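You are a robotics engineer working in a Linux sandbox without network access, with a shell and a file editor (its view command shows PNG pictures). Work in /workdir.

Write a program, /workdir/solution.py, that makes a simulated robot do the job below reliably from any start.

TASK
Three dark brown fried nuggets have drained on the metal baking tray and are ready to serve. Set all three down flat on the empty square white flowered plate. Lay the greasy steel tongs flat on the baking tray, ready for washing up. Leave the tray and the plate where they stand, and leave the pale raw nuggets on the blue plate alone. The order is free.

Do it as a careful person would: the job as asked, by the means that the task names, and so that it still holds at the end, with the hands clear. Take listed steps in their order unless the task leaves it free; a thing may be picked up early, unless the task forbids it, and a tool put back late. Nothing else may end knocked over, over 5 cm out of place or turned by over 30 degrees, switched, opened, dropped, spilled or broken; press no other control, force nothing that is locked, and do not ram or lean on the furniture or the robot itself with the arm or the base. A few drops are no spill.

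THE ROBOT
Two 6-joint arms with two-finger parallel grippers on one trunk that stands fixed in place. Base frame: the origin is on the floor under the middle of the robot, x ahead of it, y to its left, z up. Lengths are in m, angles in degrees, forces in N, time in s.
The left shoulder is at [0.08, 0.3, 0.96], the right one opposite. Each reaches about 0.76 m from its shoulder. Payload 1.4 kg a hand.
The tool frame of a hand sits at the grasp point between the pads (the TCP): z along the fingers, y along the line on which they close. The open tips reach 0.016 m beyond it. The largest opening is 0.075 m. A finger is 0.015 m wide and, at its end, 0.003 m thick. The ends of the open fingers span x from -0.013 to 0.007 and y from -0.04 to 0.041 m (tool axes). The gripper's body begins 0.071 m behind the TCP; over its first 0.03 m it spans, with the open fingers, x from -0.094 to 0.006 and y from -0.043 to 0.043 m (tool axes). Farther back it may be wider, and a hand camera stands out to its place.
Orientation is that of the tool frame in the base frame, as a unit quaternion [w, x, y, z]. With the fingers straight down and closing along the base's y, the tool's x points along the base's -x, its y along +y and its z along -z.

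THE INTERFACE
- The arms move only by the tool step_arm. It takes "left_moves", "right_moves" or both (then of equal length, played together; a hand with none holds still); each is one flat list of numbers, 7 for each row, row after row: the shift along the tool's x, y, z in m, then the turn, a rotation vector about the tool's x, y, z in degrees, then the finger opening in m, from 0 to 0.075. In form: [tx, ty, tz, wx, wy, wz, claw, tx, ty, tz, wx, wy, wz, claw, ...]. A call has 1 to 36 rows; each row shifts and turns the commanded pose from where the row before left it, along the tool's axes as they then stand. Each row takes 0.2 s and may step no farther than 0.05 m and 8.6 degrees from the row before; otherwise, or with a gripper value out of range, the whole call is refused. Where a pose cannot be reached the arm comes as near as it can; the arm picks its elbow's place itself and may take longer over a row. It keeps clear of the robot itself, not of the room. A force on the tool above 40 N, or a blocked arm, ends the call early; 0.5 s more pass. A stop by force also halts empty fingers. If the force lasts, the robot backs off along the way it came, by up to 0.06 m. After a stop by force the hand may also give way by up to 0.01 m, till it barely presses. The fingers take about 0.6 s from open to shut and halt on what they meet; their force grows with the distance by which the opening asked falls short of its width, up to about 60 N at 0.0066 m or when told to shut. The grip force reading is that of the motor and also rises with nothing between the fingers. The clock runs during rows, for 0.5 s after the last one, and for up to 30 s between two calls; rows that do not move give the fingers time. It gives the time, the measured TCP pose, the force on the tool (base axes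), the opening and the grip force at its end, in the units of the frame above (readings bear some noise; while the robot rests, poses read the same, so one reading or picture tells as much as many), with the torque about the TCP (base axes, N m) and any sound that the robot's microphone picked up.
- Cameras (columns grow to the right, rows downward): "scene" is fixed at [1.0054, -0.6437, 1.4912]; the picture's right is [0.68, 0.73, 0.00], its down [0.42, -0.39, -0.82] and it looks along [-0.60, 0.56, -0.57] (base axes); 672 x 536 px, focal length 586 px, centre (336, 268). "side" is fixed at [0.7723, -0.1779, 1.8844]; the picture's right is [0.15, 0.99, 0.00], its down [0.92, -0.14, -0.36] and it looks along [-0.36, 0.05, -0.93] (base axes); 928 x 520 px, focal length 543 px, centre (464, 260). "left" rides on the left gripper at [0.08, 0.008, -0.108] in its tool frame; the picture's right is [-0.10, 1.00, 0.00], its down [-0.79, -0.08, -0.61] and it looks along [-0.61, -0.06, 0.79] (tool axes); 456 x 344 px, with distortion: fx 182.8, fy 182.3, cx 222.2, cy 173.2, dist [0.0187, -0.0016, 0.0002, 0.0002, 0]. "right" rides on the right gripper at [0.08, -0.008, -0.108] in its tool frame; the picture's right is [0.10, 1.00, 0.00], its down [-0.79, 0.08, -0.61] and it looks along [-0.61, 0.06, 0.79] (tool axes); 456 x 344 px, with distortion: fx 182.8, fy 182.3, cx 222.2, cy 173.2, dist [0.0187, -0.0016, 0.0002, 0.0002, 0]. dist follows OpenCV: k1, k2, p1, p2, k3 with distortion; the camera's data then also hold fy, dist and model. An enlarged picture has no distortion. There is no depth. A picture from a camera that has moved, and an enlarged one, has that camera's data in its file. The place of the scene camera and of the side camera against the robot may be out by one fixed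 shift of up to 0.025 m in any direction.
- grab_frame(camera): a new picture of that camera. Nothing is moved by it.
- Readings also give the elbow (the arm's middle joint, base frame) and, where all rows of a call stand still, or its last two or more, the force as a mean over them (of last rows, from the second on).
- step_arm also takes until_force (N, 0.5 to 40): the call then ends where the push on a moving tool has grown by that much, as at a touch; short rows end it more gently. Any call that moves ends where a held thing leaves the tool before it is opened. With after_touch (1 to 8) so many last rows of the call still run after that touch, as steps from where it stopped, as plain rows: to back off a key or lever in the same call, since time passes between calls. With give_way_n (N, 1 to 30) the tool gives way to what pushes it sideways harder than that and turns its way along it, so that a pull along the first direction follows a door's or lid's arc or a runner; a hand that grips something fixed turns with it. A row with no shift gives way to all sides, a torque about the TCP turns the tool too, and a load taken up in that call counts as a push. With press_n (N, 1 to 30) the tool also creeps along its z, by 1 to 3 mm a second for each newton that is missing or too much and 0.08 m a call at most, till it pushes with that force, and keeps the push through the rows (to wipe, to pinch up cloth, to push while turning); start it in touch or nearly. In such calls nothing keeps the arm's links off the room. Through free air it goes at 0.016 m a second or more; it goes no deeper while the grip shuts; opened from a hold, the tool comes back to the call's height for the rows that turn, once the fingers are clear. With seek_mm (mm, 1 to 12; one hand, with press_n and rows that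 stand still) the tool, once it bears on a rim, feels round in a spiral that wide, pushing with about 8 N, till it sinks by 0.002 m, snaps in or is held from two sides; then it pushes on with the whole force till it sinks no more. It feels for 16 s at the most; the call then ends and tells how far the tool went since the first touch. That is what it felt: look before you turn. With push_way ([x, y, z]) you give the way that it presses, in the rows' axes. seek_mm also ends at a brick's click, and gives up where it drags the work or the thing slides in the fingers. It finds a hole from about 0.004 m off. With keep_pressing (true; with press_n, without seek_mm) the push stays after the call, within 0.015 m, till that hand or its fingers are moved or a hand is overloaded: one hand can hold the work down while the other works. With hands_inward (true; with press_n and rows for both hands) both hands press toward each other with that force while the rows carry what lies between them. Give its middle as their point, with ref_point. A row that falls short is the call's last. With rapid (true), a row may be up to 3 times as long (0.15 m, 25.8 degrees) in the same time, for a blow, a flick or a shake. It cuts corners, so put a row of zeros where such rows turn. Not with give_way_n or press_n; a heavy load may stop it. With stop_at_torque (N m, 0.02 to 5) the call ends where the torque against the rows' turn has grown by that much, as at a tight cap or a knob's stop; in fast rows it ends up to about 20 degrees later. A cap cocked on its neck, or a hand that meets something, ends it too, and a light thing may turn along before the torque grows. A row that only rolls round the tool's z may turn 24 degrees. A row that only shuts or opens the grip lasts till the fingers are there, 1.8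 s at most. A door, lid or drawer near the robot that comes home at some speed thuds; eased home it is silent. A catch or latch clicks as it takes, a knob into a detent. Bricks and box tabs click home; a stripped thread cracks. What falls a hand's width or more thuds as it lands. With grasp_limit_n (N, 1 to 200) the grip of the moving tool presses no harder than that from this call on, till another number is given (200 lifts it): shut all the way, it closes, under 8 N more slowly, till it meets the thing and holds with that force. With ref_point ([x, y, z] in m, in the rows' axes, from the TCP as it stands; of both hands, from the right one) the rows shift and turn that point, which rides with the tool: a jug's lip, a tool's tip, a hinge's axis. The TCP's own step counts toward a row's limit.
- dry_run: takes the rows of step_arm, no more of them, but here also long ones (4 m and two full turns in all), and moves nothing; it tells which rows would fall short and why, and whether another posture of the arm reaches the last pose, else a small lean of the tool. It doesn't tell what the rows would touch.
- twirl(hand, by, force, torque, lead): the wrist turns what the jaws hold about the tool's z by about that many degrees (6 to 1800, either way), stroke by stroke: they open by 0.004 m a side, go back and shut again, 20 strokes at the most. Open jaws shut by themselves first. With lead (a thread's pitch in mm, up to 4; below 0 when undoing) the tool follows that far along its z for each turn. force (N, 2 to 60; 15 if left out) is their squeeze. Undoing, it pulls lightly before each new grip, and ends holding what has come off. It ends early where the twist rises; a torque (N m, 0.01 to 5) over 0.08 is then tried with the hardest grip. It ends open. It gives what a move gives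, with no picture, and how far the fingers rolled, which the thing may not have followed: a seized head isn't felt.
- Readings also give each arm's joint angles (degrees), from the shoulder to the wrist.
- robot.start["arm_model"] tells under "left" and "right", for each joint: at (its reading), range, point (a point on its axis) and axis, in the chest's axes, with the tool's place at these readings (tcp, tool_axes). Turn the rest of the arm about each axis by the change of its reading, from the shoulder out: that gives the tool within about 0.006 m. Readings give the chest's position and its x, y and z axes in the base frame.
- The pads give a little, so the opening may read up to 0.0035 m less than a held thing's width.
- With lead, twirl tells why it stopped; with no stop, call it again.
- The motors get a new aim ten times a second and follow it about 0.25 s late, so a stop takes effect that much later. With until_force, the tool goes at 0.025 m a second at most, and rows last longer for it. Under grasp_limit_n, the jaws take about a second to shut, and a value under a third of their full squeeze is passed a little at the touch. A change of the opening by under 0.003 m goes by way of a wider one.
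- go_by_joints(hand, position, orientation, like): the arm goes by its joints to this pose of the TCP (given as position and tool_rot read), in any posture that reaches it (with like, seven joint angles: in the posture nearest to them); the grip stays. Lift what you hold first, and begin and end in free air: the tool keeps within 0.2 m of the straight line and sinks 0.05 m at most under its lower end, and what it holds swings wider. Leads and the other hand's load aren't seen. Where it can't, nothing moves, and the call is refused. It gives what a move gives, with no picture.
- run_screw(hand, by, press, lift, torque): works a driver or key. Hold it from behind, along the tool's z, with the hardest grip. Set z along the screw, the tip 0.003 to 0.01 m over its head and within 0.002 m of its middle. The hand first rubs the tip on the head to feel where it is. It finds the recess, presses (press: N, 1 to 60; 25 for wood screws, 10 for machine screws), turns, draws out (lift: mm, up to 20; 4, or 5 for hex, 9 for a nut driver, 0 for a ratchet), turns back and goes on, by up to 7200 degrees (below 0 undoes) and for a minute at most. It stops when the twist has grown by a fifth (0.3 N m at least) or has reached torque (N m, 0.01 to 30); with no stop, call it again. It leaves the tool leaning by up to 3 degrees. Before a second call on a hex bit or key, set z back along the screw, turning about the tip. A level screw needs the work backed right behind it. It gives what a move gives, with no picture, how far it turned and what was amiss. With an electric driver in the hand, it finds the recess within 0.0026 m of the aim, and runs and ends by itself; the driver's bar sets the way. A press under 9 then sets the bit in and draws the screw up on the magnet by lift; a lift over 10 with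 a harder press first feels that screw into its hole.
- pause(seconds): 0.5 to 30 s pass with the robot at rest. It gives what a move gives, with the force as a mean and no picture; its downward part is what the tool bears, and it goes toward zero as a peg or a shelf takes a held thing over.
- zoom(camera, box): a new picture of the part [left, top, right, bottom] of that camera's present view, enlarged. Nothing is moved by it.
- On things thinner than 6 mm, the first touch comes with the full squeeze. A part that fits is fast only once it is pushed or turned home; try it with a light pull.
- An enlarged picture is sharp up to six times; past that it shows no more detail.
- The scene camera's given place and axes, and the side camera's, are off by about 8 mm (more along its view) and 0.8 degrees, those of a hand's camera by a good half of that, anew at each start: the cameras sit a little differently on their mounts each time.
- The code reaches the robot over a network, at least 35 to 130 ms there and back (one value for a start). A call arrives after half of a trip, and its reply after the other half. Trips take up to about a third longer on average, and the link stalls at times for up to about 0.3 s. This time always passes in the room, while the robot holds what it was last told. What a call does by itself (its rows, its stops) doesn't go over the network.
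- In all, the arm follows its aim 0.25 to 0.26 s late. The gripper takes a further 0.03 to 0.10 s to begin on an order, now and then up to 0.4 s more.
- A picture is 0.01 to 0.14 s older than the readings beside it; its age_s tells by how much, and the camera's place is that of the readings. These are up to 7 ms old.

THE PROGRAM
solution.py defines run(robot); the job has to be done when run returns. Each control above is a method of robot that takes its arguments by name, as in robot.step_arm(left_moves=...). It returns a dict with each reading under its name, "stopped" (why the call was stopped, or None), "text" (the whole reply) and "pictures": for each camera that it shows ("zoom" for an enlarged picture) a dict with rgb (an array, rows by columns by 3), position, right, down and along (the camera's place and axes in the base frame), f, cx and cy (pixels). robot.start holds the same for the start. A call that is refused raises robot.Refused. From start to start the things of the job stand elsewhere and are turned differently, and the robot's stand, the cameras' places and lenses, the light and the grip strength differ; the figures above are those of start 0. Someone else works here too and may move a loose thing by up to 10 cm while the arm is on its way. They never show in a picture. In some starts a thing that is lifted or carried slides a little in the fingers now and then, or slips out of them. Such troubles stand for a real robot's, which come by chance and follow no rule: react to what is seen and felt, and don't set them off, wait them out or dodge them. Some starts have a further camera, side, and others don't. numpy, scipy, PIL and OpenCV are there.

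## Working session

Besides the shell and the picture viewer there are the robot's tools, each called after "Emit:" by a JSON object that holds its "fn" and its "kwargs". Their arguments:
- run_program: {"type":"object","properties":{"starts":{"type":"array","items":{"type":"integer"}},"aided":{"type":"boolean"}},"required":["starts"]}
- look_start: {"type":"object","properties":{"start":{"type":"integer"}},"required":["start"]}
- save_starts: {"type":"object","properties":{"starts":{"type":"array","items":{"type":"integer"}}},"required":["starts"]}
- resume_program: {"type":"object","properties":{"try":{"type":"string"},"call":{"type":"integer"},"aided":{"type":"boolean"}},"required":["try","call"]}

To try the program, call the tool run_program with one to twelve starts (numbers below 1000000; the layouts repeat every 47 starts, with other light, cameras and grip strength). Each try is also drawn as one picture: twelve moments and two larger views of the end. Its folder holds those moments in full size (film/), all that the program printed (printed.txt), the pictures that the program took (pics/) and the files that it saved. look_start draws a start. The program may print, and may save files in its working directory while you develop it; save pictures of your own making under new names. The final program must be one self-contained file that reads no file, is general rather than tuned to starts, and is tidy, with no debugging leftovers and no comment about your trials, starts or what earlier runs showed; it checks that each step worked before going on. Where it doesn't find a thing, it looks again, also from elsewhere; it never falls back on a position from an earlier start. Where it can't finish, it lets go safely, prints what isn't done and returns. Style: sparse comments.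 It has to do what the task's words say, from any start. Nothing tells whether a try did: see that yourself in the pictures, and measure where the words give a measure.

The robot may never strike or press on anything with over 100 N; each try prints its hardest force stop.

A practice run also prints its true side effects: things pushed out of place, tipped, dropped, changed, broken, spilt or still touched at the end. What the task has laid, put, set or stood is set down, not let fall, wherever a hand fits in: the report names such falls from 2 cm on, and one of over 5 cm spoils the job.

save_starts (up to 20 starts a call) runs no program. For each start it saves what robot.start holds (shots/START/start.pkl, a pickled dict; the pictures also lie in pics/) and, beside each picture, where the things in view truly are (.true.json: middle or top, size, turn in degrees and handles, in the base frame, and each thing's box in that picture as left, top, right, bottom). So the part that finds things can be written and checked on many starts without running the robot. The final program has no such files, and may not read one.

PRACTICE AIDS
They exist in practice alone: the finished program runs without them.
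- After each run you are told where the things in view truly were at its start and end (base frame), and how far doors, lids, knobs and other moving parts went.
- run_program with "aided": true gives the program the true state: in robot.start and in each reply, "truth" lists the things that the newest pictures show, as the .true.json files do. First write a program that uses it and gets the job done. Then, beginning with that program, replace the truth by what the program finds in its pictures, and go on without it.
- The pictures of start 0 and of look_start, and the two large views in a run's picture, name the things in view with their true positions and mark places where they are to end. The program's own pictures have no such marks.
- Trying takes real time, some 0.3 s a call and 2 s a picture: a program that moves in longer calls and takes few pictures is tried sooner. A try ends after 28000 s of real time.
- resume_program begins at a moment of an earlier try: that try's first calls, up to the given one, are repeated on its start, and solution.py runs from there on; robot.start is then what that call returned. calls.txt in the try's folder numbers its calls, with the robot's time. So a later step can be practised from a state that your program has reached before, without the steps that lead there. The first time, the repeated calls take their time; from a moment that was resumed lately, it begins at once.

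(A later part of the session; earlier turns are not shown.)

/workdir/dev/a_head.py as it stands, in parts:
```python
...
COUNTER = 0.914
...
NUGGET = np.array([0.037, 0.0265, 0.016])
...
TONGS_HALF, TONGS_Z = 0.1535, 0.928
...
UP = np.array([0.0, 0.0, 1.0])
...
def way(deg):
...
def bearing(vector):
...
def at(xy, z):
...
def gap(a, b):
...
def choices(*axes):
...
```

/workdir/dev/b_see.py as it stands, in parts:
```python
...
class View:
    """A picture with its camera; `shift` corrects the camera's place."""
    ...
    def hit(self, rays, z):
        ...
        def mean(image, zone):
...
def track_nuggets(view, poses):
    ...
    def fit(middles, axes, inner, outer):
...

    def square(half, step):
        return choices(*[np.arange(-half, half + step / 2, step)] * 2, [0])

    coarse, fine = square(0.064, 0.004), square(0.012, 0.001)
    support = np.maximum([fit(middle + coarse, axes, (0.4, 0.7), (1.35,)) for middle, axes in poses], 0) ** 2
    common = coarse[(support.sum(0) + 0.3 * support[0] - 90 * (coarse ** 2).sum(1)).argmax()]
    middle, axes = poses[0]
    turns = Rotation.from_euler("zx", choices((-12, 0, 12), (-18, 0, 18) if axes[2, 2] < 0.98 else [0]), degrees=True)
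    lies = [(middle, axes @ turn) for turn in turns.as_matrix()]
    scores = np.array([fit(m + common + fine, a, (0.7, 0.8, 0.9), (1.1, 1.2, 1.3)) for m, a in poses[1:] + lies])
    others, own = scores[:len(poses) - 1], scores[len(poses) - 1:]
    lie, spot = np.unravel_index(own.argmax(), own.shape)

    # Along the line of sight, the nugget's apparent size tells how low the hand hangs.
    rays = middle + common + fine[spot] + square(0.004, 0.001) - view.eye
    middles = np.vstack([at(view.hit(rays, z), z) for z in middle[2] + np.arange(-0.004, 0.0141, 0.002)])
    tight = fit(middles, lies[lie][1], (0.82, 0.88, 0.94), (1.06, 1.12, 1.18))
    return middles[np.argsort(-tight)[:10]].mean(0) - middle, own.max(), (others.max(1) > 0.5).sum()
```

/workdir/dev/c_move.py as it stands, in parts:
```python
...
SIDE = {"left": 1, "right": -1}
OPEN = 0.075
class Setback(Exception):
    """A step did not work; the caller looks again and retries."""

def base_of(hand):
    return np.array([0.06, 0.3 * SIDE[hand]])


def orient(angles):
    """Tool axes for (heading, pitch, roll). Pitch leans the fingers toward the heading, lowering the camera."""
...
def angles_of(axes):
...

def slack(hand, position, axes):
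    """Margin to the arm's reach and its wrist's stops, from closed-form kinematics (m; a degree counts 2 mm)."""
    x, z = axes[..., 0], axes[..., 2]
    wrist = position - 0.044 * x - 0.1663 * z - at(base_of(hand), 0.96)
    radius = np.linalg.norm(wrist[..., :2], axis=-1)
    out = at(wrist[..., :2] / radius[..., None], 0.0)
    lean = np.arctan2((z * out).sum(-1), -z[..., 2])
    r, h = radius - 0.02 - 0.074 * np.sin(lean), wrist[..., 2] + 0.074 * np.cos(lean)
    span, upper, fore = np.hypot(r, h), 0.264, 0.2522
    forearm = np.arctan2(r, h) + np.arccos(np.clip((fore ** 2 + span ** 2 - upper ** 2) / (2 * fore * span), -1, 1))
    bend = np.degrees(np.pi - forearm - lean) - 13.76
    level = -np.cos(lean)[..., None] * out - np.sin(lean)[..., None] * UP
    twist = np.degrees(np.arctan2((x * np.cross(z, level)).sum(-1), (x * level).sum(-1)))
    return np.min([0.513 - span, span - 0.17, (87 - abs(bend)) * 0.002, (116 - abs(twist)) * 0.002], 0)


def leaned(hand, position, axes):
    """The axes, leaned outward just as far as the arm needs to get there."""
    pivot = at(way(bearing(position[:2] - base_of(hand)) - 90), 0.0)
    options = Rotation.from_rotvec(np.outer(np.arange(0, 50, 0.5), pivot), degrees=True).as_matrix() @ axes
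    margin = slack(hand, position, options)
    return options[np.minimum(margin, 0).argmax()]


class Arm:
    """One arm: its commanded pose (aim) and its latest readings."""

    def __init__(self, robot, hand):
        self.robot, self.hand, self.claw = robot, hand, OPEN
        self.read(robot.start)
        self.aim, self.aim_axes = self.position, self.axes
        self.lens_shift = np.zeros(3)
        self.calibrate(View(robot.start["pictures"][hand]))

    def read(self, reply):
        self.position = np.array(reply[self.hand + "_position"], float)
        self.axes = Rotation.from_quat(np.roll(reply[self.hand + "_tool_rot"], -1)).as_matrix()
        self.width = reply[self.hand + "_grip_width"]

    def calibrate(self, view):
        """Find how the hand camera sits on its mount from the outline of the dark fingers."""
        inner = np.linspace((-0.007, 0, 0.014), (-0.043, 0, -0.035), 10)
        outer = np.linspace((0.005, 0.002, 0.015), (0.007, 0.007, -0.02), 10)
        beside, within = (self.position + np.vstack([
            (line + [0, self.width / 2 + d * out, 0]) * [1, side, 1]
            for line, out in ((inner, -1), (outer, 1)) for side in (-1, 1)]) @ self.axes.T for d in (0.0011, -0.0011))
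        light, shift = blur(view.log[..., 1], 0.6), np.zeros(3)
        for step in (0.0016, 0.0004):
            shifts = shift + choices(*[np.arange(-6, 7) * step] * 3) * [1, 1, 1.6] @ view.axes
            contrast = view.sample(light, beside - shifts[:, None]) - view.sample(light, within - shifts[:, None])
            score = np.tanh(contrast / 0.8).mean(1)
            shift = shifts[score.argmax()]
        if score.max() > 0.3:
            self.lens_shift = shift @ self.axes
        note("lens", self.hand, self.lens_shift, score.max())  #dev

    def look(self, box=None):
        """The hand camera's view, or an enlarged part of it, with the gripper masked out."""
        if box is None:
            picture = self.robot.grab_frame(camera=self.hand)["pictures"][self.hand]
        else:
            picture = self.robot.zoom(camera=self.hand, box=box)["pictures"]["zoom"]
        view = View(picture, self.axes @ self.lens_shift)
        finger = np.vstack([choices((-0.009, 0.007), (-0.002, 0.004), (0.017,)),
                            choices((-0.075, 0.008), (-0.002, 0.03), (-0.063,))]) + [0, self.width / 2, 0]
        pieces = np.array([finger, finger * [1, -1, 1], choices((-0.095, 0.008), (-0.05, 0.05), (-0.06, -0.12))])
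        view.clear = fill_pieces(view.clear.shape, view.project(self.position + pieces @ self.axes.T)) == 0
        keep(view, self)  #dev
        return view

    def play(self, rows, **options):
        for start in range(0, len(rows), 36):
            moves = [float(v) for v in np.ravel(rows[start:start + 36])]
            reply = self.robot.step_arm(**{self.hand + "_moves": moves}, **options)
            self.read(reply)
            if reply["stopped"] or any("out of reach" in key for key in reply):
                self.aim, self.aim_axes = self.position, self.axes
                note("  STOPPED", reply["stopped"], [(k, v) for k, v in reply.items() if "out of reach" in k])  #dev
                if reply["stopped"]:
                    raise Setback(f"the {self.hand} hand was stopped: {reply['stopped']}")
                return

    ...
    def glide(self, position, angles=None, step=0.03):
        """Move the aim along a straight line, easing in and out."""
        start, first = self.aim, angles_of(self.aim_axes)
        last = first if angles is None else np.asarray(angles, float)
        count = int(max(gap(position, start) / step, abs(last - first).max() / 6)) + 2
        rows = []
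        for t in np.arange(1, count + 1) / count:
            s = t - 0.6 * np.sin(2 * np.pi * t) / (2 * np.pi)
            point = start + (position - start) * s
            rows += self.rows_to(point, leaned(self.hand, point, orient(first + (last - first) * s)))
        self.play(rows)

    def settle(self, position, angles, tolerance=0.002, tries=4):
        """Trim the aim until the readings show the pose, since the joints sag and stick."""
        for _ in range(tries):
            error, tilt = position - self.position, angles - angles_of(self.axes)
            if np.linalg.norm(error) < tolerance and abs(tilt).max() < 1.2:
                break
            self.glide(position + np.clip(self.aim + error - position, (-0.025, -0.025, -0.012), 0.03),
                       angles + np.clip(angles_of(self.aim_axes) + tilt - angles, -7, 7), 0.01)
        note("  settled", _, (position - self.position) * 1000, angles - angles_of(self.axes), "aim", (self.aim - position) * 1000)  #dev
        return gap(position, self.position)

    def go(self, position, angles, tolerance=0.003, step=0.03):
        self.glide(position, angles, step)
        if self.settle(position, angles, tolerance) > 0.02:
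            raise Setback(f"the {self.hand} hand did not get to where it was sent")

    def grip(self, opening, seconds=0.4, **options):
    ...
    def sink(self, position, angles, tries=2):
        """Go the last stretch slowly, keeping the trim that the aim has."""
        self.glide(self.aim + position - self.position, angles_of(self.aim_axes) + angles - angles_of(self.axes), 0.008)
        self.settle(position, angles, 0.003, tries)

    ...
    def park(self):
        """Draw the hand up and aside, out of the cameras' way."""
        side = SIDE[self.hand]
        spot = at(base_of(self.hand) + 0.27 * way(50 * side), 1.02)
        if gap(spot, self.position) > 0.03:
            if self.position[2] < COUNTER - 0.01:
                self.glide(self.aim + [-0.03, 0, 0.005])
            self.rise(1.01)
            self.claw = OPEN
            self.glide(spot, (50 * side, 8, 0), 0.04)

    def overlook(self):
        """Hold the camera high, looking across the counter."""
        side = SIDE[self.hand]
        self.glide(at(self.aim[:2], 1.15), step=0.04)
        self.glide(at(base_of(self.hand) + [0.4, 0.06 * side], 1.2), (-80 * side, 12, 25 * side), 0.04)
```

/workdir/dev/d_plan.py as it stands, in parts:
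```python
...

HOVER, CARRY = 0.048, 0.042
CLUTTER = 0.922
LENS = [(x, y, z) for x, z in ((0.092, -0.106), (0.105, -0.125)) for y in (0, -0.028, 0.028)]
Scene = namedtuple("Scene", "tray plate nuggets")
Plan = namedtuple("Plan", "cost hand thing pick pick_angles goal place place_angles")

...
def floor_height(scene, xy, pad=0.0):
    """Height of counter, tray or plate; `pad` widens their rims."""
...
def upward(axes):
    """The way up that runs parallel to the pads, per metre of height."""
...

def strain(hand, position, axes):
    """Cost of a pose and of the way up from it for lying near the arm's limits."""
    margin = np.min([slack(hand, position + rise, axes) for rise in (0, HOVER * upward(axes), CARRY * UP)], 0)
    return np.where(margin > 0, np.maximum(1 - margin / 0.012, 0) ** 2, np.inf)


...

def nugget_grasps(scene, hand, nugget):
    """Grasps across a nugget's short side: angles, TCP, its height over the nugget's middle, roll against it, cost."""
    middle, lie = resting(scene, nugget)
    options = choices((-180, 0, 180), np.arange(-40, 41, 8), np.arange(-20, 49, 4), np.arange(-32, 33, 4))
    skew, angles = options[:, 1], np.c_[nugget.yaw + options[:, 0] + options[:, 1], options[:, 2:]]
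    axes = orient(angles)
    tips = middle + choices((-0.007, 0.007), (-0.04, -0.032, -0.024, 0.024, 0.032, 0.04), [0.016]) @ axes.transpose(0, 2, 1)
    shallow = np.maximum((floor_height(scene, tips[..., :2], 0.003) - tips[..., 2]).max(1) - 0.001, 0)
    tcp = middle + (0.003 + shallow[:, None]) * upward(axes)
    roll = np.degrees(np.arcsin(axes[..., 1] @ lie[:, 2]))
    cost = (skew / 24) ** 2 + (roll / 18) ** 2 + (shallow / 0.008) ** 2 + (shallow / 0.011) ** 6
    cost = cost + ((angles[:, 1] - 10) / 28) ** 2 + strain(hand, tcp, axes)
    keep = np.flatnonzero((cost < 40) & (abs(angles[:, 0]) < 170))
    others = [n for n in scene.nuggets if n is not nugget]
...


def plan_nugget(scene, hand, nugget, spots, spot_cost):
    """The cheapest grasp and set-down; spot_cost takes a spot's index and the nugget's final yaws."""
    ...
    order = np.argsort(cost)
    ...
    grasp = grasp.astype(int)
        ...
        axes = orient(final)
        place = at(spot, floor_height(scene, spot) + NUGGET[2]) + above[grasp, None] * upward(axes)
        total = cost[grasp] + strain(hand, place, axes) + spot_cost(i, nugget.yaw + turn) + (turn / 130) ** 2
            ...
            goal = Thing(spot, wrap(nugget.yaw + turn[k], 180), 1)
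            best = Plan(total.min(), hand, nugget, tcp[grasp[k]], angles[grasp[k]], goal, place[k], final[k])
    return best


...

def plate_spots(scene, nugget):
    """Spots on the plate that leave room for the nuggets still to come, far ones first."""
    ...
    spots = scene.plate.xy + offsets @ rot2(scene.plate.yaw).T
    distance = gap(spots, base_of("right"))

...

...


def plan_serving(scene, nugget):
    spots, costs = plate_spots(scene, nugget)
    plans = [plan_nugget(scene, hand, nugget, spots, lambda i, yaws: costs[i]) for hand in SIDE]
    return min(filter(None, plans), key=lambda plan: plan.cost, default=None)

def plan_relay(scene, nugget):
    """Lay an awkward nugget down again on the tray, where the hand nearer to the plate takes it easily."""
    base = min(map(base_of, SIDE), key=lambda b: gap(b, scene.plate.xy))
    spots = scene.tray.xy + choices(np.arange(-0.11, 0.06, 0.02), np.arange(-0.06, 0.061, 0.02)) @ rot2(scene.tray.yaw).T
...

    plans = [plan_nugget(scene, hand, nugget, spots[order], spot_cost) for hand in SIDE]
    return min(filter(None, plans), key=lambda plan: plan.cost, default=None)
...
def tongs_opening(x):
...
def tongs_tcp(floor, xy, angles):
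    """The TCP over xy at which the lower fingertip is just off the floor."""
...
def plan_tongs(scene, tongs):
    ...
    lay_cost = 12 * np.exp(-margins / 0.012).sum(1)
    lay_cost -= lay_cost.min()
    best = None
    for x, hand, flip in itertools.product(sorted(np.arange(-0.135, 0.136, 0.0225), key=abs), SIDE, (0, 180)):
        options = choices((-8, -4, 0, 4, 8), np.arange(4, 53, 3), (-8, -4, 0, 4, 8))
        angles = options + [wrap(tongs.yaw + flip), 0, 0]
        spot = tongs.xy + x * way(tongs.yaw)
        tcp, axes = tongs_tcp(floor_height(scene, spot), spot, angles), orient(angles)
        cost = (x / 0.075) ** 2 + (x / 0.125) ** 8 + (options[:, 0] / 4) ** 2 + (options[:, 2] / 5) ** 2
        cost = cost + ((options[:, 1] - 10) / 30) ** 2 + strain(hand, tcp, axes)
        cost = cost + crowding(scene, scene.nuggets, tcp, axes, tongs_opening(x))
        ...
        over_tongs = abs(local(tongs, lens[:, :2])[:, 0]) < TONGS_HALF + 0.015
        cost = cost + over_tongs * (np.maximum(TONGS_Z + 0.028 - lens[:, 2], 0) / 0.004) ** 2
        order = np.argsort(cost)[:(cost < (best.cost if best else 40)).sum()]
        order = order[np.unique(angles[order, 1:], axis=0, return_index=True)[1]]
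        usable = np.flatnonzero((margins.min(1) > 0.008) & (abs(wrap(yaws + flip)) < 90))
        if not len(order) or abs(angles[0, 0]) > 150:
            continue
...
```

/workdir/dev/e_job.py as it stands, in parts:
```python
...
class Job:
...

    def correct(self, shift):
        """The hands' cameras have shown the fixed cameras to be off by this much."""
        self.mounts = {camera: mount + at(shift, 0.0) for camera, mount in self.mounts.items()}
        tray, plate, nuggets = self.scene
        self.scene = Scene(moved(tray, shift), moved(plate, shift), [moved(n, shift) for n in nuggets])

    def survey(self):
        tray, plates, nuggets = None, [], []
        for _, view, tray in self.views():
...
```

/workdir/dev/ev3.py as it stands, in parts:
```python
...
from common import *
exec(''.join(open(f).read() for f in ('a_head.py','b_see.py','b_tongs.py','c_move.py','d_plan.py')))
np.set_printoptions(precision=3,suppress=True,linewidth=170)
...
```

View /workdir/view/a.png

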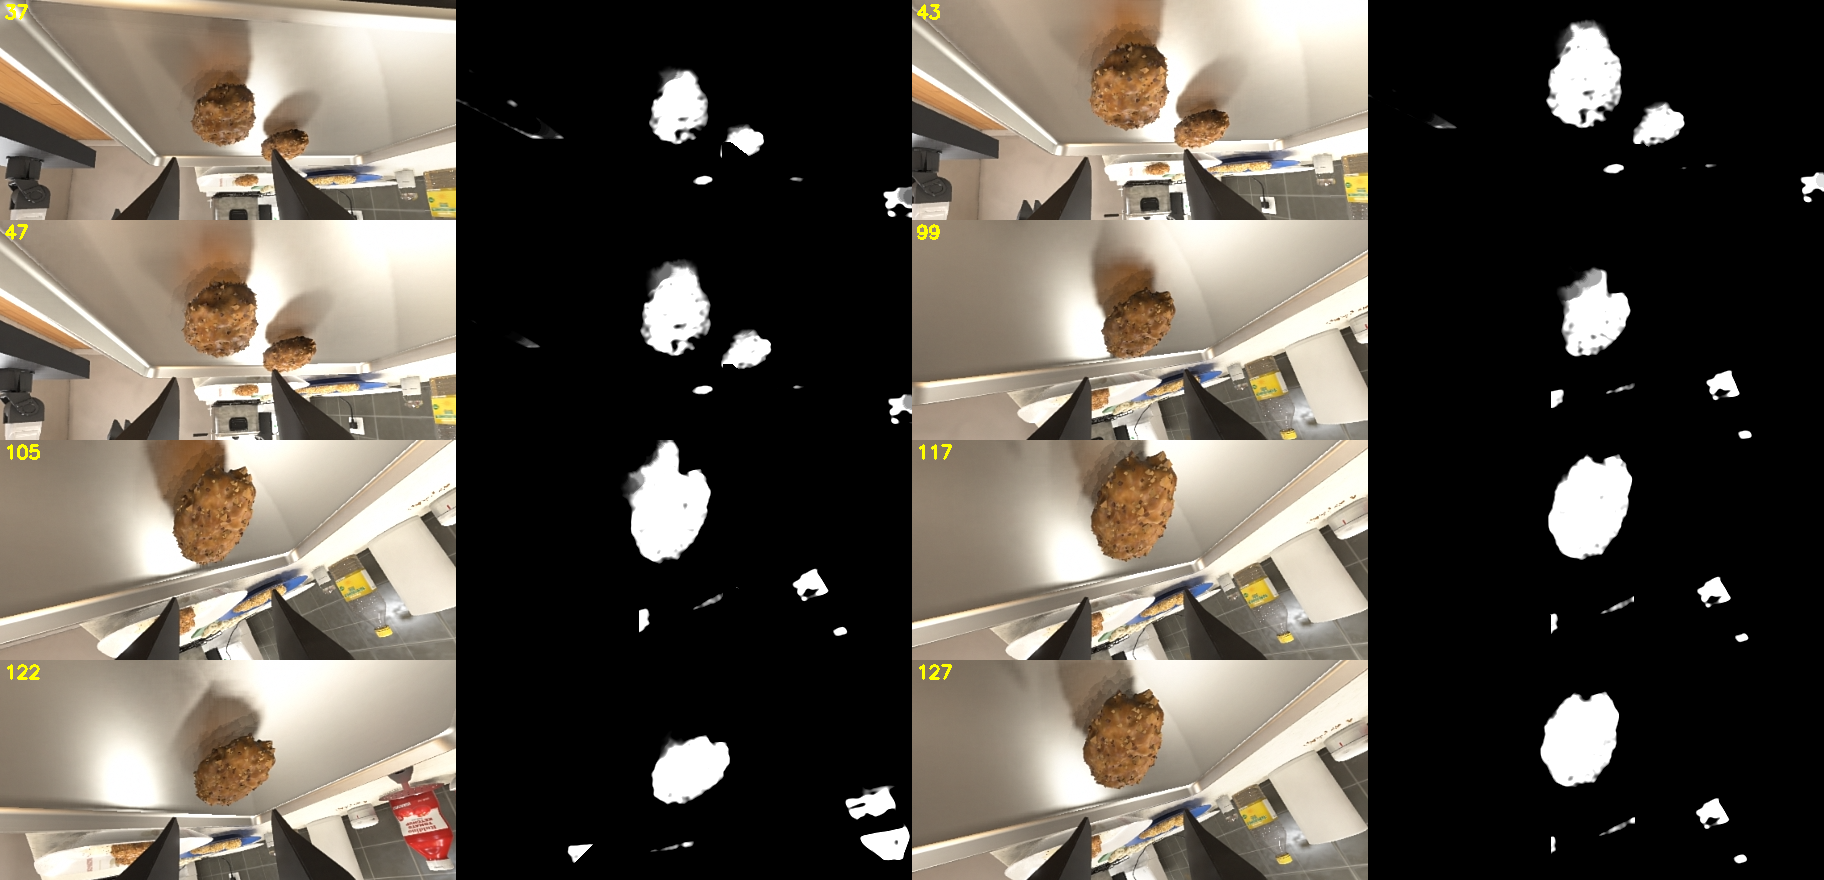

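```bash
cd /workdir/dev; mkdir -p old1; cp a_head.py b_see.py b_tongs.py c_move.py d_plan.py e_job.py z_dev.py old1/; cat ev3.py ev4.py
python3 - <<'E'
import re
def sub(f,pairs):
    s=open(f).read()
    for a,b in pairs:
        assert s.count(a)>=1,(f,a)
        s=s.replace(a,b)
    open(f,'w').write(s)
sub('c_move.py',[
('''def base_of(hand):
    return np.array([0.06, 0.3 * SIDE[hand]])


''',''),
('def slack(hand, position, axes):','def slack(arm, position, axes):'),
('at(base_of(hand), 0.96)','arm.base'),
('def leaned(hand, position, axes):','def leaned(arm, position, axes):'),
('bearing(position[:2] - base_of(hand))','bearing(position - arm.base)'),
('slack(hand, position, options)','slack(arm, position, options)'),
('''    """One arm: its commanded pose (aim) and its latest readings."""
''','''    """One arm: its commanded pose (aim) and its readings, both less its offset from what the fixed cameras see."""
'''),
('''        self.robot, self.hand, self.claw = robot, hand, OPEN
''','''        self.robot, self.hand, self.claw = robot, hand, OPEN
        self.base, self.offset, self.lined_up = np.array([0.06, 0.3 * SIDE[hand], 0.96]), np.zeros(3), False
'''),
('''np.array(reply[self.hand + "_position"], float)''','''reply[self.hand + "_position"] - self.offset'''),
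('''    def calibrate(self, view):''','''    def correct(self, shift):
        self.offset = self.offset + shift
        self.base, self.position, self.aim = self.base - shift, self.position - shift, self.aim - shift

    def span(self, xy):
        return gap(xy, self.base[:2])

    def calibrate(self, view):'''),
('View(picture, self.axes @ self.lens_shift)','View(picture, self.axes @ self.lens_shift - self.offset)'),
('''            reply = self.robot.step_arm(**{self.hand + "_moves": moves}, **options)
''','''            try:
                reply = self.robot.step_arm(**{self.hand + "_moves": moves}, **options)
            except self.robot.Refused as refusal:
                self.aim, self.aim_axes = self.position, self.axes
                raise Setback(f"a move of the {self.hand} hand was refused: {refusal}") from None
'''),
('leaned(self.hand, point,','leaned(self, point,'),
('(-0.025, -0.025, -0.012), 0.03),','(-0.025, -0.025, -0.012), (0.025, 0.025, 0.04)),'),
('''    def go(self, position, angles, tolerance=0.003, step=0.03):
        self.glide(position, angles, step)
        if self.settle(position, angles, tolerance) > 0.02:
            raise Setback(f"the {self.hand} hand did not get to where it was sent")
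''','''    def shift(self, position, angles, step):
        """Move by as much as the readings lie off the pose, which keeps the trim that the aim has."""
        trim = np.clip(self.aim - self.position, -0.025, (0.025, 0.025, 0.04))
        self.glide(position + trim, angles + np.clip(angles_of(self.aim_axes) - angles_of(self.axes), -7, 7), step)

    def arrive(self, position, angles, tolerance=0.003):
        if self.settle(position, angles, tolerance) > 0.02:
            raise Setback(f"the {self.hand} hand did not get to where it was sent")

    def hover(self, position, angles):
        """Come to a pose from above."""
        if gap(position, self.position) > 0.06:
            self.glide(position + 0.03 * UP, angles)
        self.glide(position, angles)
        self.arrive(position, angles)
'''),
('''        """Go the last stretch slowly, keeping the trim that the aim has."""
        self.glide(self.aim + position - self.position, angles_of(self.aim_axes) + angles - angles_of(self.axes), 0.008)
''','''        self.shift(position, angles, 0.008)
'''),
('at(base_of(self.hand) + 0.27 * way(50 * side), 1.02)','at(self.base[:2] + 0.27 * way(50 * side), 1.02)'),
('at(base_of(self.hand) + [0.4, 0.06 * side], 1.2)','self.base + [0.4, 0.06 * side, 0.24]'),
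])
sub('d_plan.py',[
('HOVER, CARRY = 0.048, 0.042','HOVER, CARRY, TONGS_CARRY = 0.048, 0.044, 0.052'),
('"tray plate nuggets")','"arms tray plate nuggets")'),
('"cost hand thing','"cost arm thing'),
('def strain(hand, position, axes):','''def seated(middle, height, axes):
    """The TCP so high over a nugget's middle, drawn back so that the fingertips do not overshoot it."""
    finger = axes[..., 2]
    return middle + (height[:, None] + 0.009 * finger[..., 2:]) * upward(axes) - 0.009 * finger


def strain(arm, position, axes):'''),
('slack(hand, position + rise','slack(arm, position + rise'),
('def nugget_grasps(scene, hand, nugget):','def nugget_grasps(scene, arm, nugget):'),
('tcp = middle + (0.003 + shallow[:, None]) * upward(axes)','tcp = seated(middle, 0.003 + shallow, axes)'),
('strain(hand,','strain(arm,'),
('def plan_nugget(scene, hand, nugget,','def plan_nugget(scene, arm, nugget,'),
('nugget_grasps(scene, hand, nugget)','nugget_grasps(scene, arm, nugget)'),
('at(spot, floor_height(scene, spot) + NUGGET[2]) + above[grasp, None] * upward(axes)','seated(at(spot, floor_height(scene, spot) + NUGGET[2]), above[grasp], axes)'),
('Plan(total.min(), hand,','Plan(total.min(), arm,'),
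('def plate_spots(scene, nugget):','''def server(scene):
    return min(scene.arms, key=lambda arm: arm.span(scene.plate.xy))


def plate_spots(scene, nugget):'''),
('gap(spots, base_of("right"))','server(scene).span(spots)'),
('plan_nugget(scene, hand, nugget, spots, lambda i, yaws: costs[i]) for hand in SIDE','plan_nugget(scene, arm, nugget, spots, lambda i, yaws: costs[i]) for arm in scene.arms'),
('base = min(map(base_of, SIDE), key=lambda b: gap(b, scene.plate.xy))','base = server(scene).base[:2]'),
('plan_nugget(scene, hand, nugget, spots[order], spot_cost) for hand in SIDE','plan_nugget(scene, arm, nugget, spots[order], spot_cost) for arm in scene.arms'),
('''    lay_cost -= lay_cost.min()
    best = None
    for x, hand, flip in itertools.product(sorted(np.arange(-0.135, 0.136, 0.0225), key=abs), SIDE, (0, 180)):''',
'''    lay_cost -= lay_cost.min()
    free = margins.min(1) > 0.008
    for nugget in scene.nuggets:
        offset = (nugget.xy - middles) @ [1, 1j] * np.exp(-1j * np.radians(yaws))
        free &= (abs(offset.real) > TONGS_HALF + 0.045) | (abs(offset.imag) > 0.065)
    top_of_tongs = TONGS_Z + 0.028 + floor_height(scene, tongs.xy + np.outer(np.linspace(-0.15, 0.15, 31), way(tongs.yaw))).max() - COUNTER
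    best = None
    for x, arm, flip in itertools.product(sorted(np.arange(-0.135, 0.136, 0.0225), key=abs), scene.arms, (0, 180)):'''),
('''        tcp, axes = tongs_tcp(floor_height(scene, spot), spot, angles), orient(angles)
        cost = (x / 0.075) ** 2 + (x / 0.125) ** 8 + (options[:, 0] / 4) ** 2 + (options[:, 2] / 5) ** 2
        cost = cost + ((options[:, 1] - 10) / 30) ** 2 + strain(arm, tcp, axes)''',
'''        floors = floor_height(scene, spot + np.outer(np.linspace(-0.55, 0.55, 15) * tongs_opening(x), way(tongs.yaw + 90)))
        tcp, axes = tongs_tcp(floors.max(), spot, angles), orient(angles)
        cost = (x / 0.075) ** 2 + (x / 0.125) ** 8 + (options[:, 0] / 4) ** 2 + (options[:, 2] / 5) ** 2
        cost = cost + (np.ptp(floors) / 0.005) ** 2 + ((options[:, 1] - 10) / 30) ** 2 + strain(arm, tcp, axes)'''),
('np.maximum(TONGS_Z + 0.028 - lens[:, 2], 0)','np.maximum(top_of_tongs - lens[:, 2], 0)'),
('(margins.min(1) > 0.008) & (abs(wrap','free & (abs(wrap'),
('if not len(order) or abs(angles[0, 0]) > 150:','if not len(order) or not len(usable) or abs(angles[0, 0]) > 150:'),
])
sub('b_see.py',[
('''    turns = Rotation.from_euler("zx", choices((-12, 0, 12), (-18, 0, 18) if axes[2, 2] < 0.98 else [0]), degrees=True)
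    lies = [(middle, axes @ turn) for turn in turns.as_matrix()]
    scores = np.array([fit(m + common + fine, a, (0.7, 0.8, 0.9), (1.1, 1.2, 1.3)) for m, a in poses[1:] + lies])
    others, own = scores[:len(poses) - 1], scores[len(poses) - 1:]
    lie, spot = np.unravel_index(own.argmax(), own.shape)

    # Along the line of sight, the nugget's apparent size tells how low the hand hangs.
    rays = middle + common + fine[spot] + square(0.004, 0.001) - view.eye
    middles = np.vstack([at(view.hit(rays, z), z) for z in middle[2] + np.arange(-0.004, 0.0141, 0.002)])
    tight = fit(middles, lies[lie][1], (0.82, 0.88, 0.94), (1.06, 1.12, 1.18))
    return middles[np.argsort(-tight)[:10]].mean(0) - middle, own.max(), (others.max(1) > 0.5).sum()
''','''    loose, tight = ((0.7, 0.8, 0.9), (1.1, 1.2, 1.3)), ((0.82, 0.88, 0.94), (1.06, 1.12, 1.18))
    turns = Rotation.from_euler("zx", choices((-12, 0, 12), (-18, 0, 18) if axes[2, 2] < 0.98 else [0]), degrees=True)
    found = middle + common
    for lifts in (np.arange(-0.012, 0.025, 0.004), np.arange(-0.004, 0.005, 0.002)):
        scores = np.array([fit(found + fine, axes @ turn, *loose) for turn in turns.as_matrix()])
        lie, spot = np.unravel_index(scores.argmax(), scores.shape)
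        # Along the line of sight, the nugget's apparent size tells how low the hand hangs.
        rays = found + fine[spot] + square(0.004, 0.001) - view.eye
        middles = np.vstack([at(view.hit(rays, z), z) for z in found[2] + lifts])
        found = middles[np.argsort(-fit(middles, axes @ turns[lie].as_matrix(), *tight))[:10]].mean(0)
    agreeing = sum(fit(m + found - middle + fine, a, *loose).max() > 0.5 for m, a in poses[1:])
    return found - middle, scores.max(), agreeing
'''),
])
E
grep -n "hand" d_plan.py
```

```text
import sys,time,os
os.environ['OMP_NUM_THREADS']=os.environ['OPENBLAS_NUM_THREADS']='1'
from common import *
exec(''.join(open(f).read() for f in ('a_head.py','b_see.py','b_tongs.py','c_move.py','d_plan.py')))
np.set_printoptions(precision=3,suppress=True,linewidth=170)
def th(t): return Thing(np.array(t['centre'][:2]),wrap(t['yaw'],180) if 'tongs' not in t['name'] else t['yaw'],1)
def scene_of(s):
    T=truth(s);return Scene(th(get(T,'baking tray')[0]),th(get(T,'square flowered plate')[0]),[th(t) for t in get(T,'fried chicken nugget')])
def sim(a):
    s,seed=a;rng=np.random.default_rng(seed);sc=scene_of(s);out=[];t0=time.time()
    if seed:
        d=rng.normal(0,.008,2);sc=Scene(sc.tray._replace(xy=sc.tray.xy+d),sc.plate._replace(xy=sc.plate.xy+d),[n._replace(xy=n.xy+d,yaw=wrap(n.yaw+rng.normal(0,6),180)) for n in sc.nuggets])
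    for it in range(9):
        if all(served(sc,n) for n in sc.nuggets):break
        try: p,f=next_nugget_move(sc)
        except Setback: out.append('NONE');break
        out.append(('R' if f is plan_relay else 'S')+p.hand[0]+'%.1f'%p.cost+'(%d,%d)'%tuple(p.pick_angles[1:].round()))
        g=p.goal._replace(xy=p.goal.xy+(rng.normal(0,.005,2) if seed else 0))
        sc=sc._replace(nuggets=[g if n is p.thing else n for n in sc.nuggets])
    return f"{s} {seed} {sc.tray.xy} {sc.plate.xy} {' '.join(out)} r {np.array([plate_radius(sc.plate,n.xy) for n in sc.nuggets])} {time.time()-t0:.0f}s"
if __name__=='__main__':
    from multiprocessing import Pool
    seen={}
    for s in range(47): seen.setdefault((*scene_of(s).tray.xy,*scene_of(s).plate.xy),s)
    with Pool(2) as P: print('\n'.join(P.map(sim,[(s,seed) for k,s in sorted(seen.items()) for seed in ((0,s+1,s+100) if k[0]>.62 else (s+1,))])))
from t4 import *
from multiprocessing import Pool
def one(s):
    sc=scene_of(s)._replace(nuggets=[]);t=true_tongs(truth(s));t0=time.time();p=plan_tongs(sc,t)
    if not p: return f'{s} NONE {t}'
    return f"{s} {p.hand} {p.cost:.1f} x {local(t,p.pick[:2])[0]:.3f} skew {wrap(p.pick_angles[0]-t.yaw,180):.0f} {p.pick_angles} lay {p.goal.xy-sc.tray.xy} {p.place_angles[0]:.0f} margin {tongs_margins(sc.tray,p.goal.xy,p.goal.yaw)} {time.time()-t0:.1f}s"
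with Pool(2) as P: print('\n'.join(P.map(one,range(47))))
29:def hand_points(opening):
37:    """Cost of a hand pose for coming close to rims, nuggets and the low things on the counter."""
38:    corners = hand_points(opening)
165:    """Lay an awkward nugget down again on the tray, where the hand nearer to the plate takes it easily."""
```

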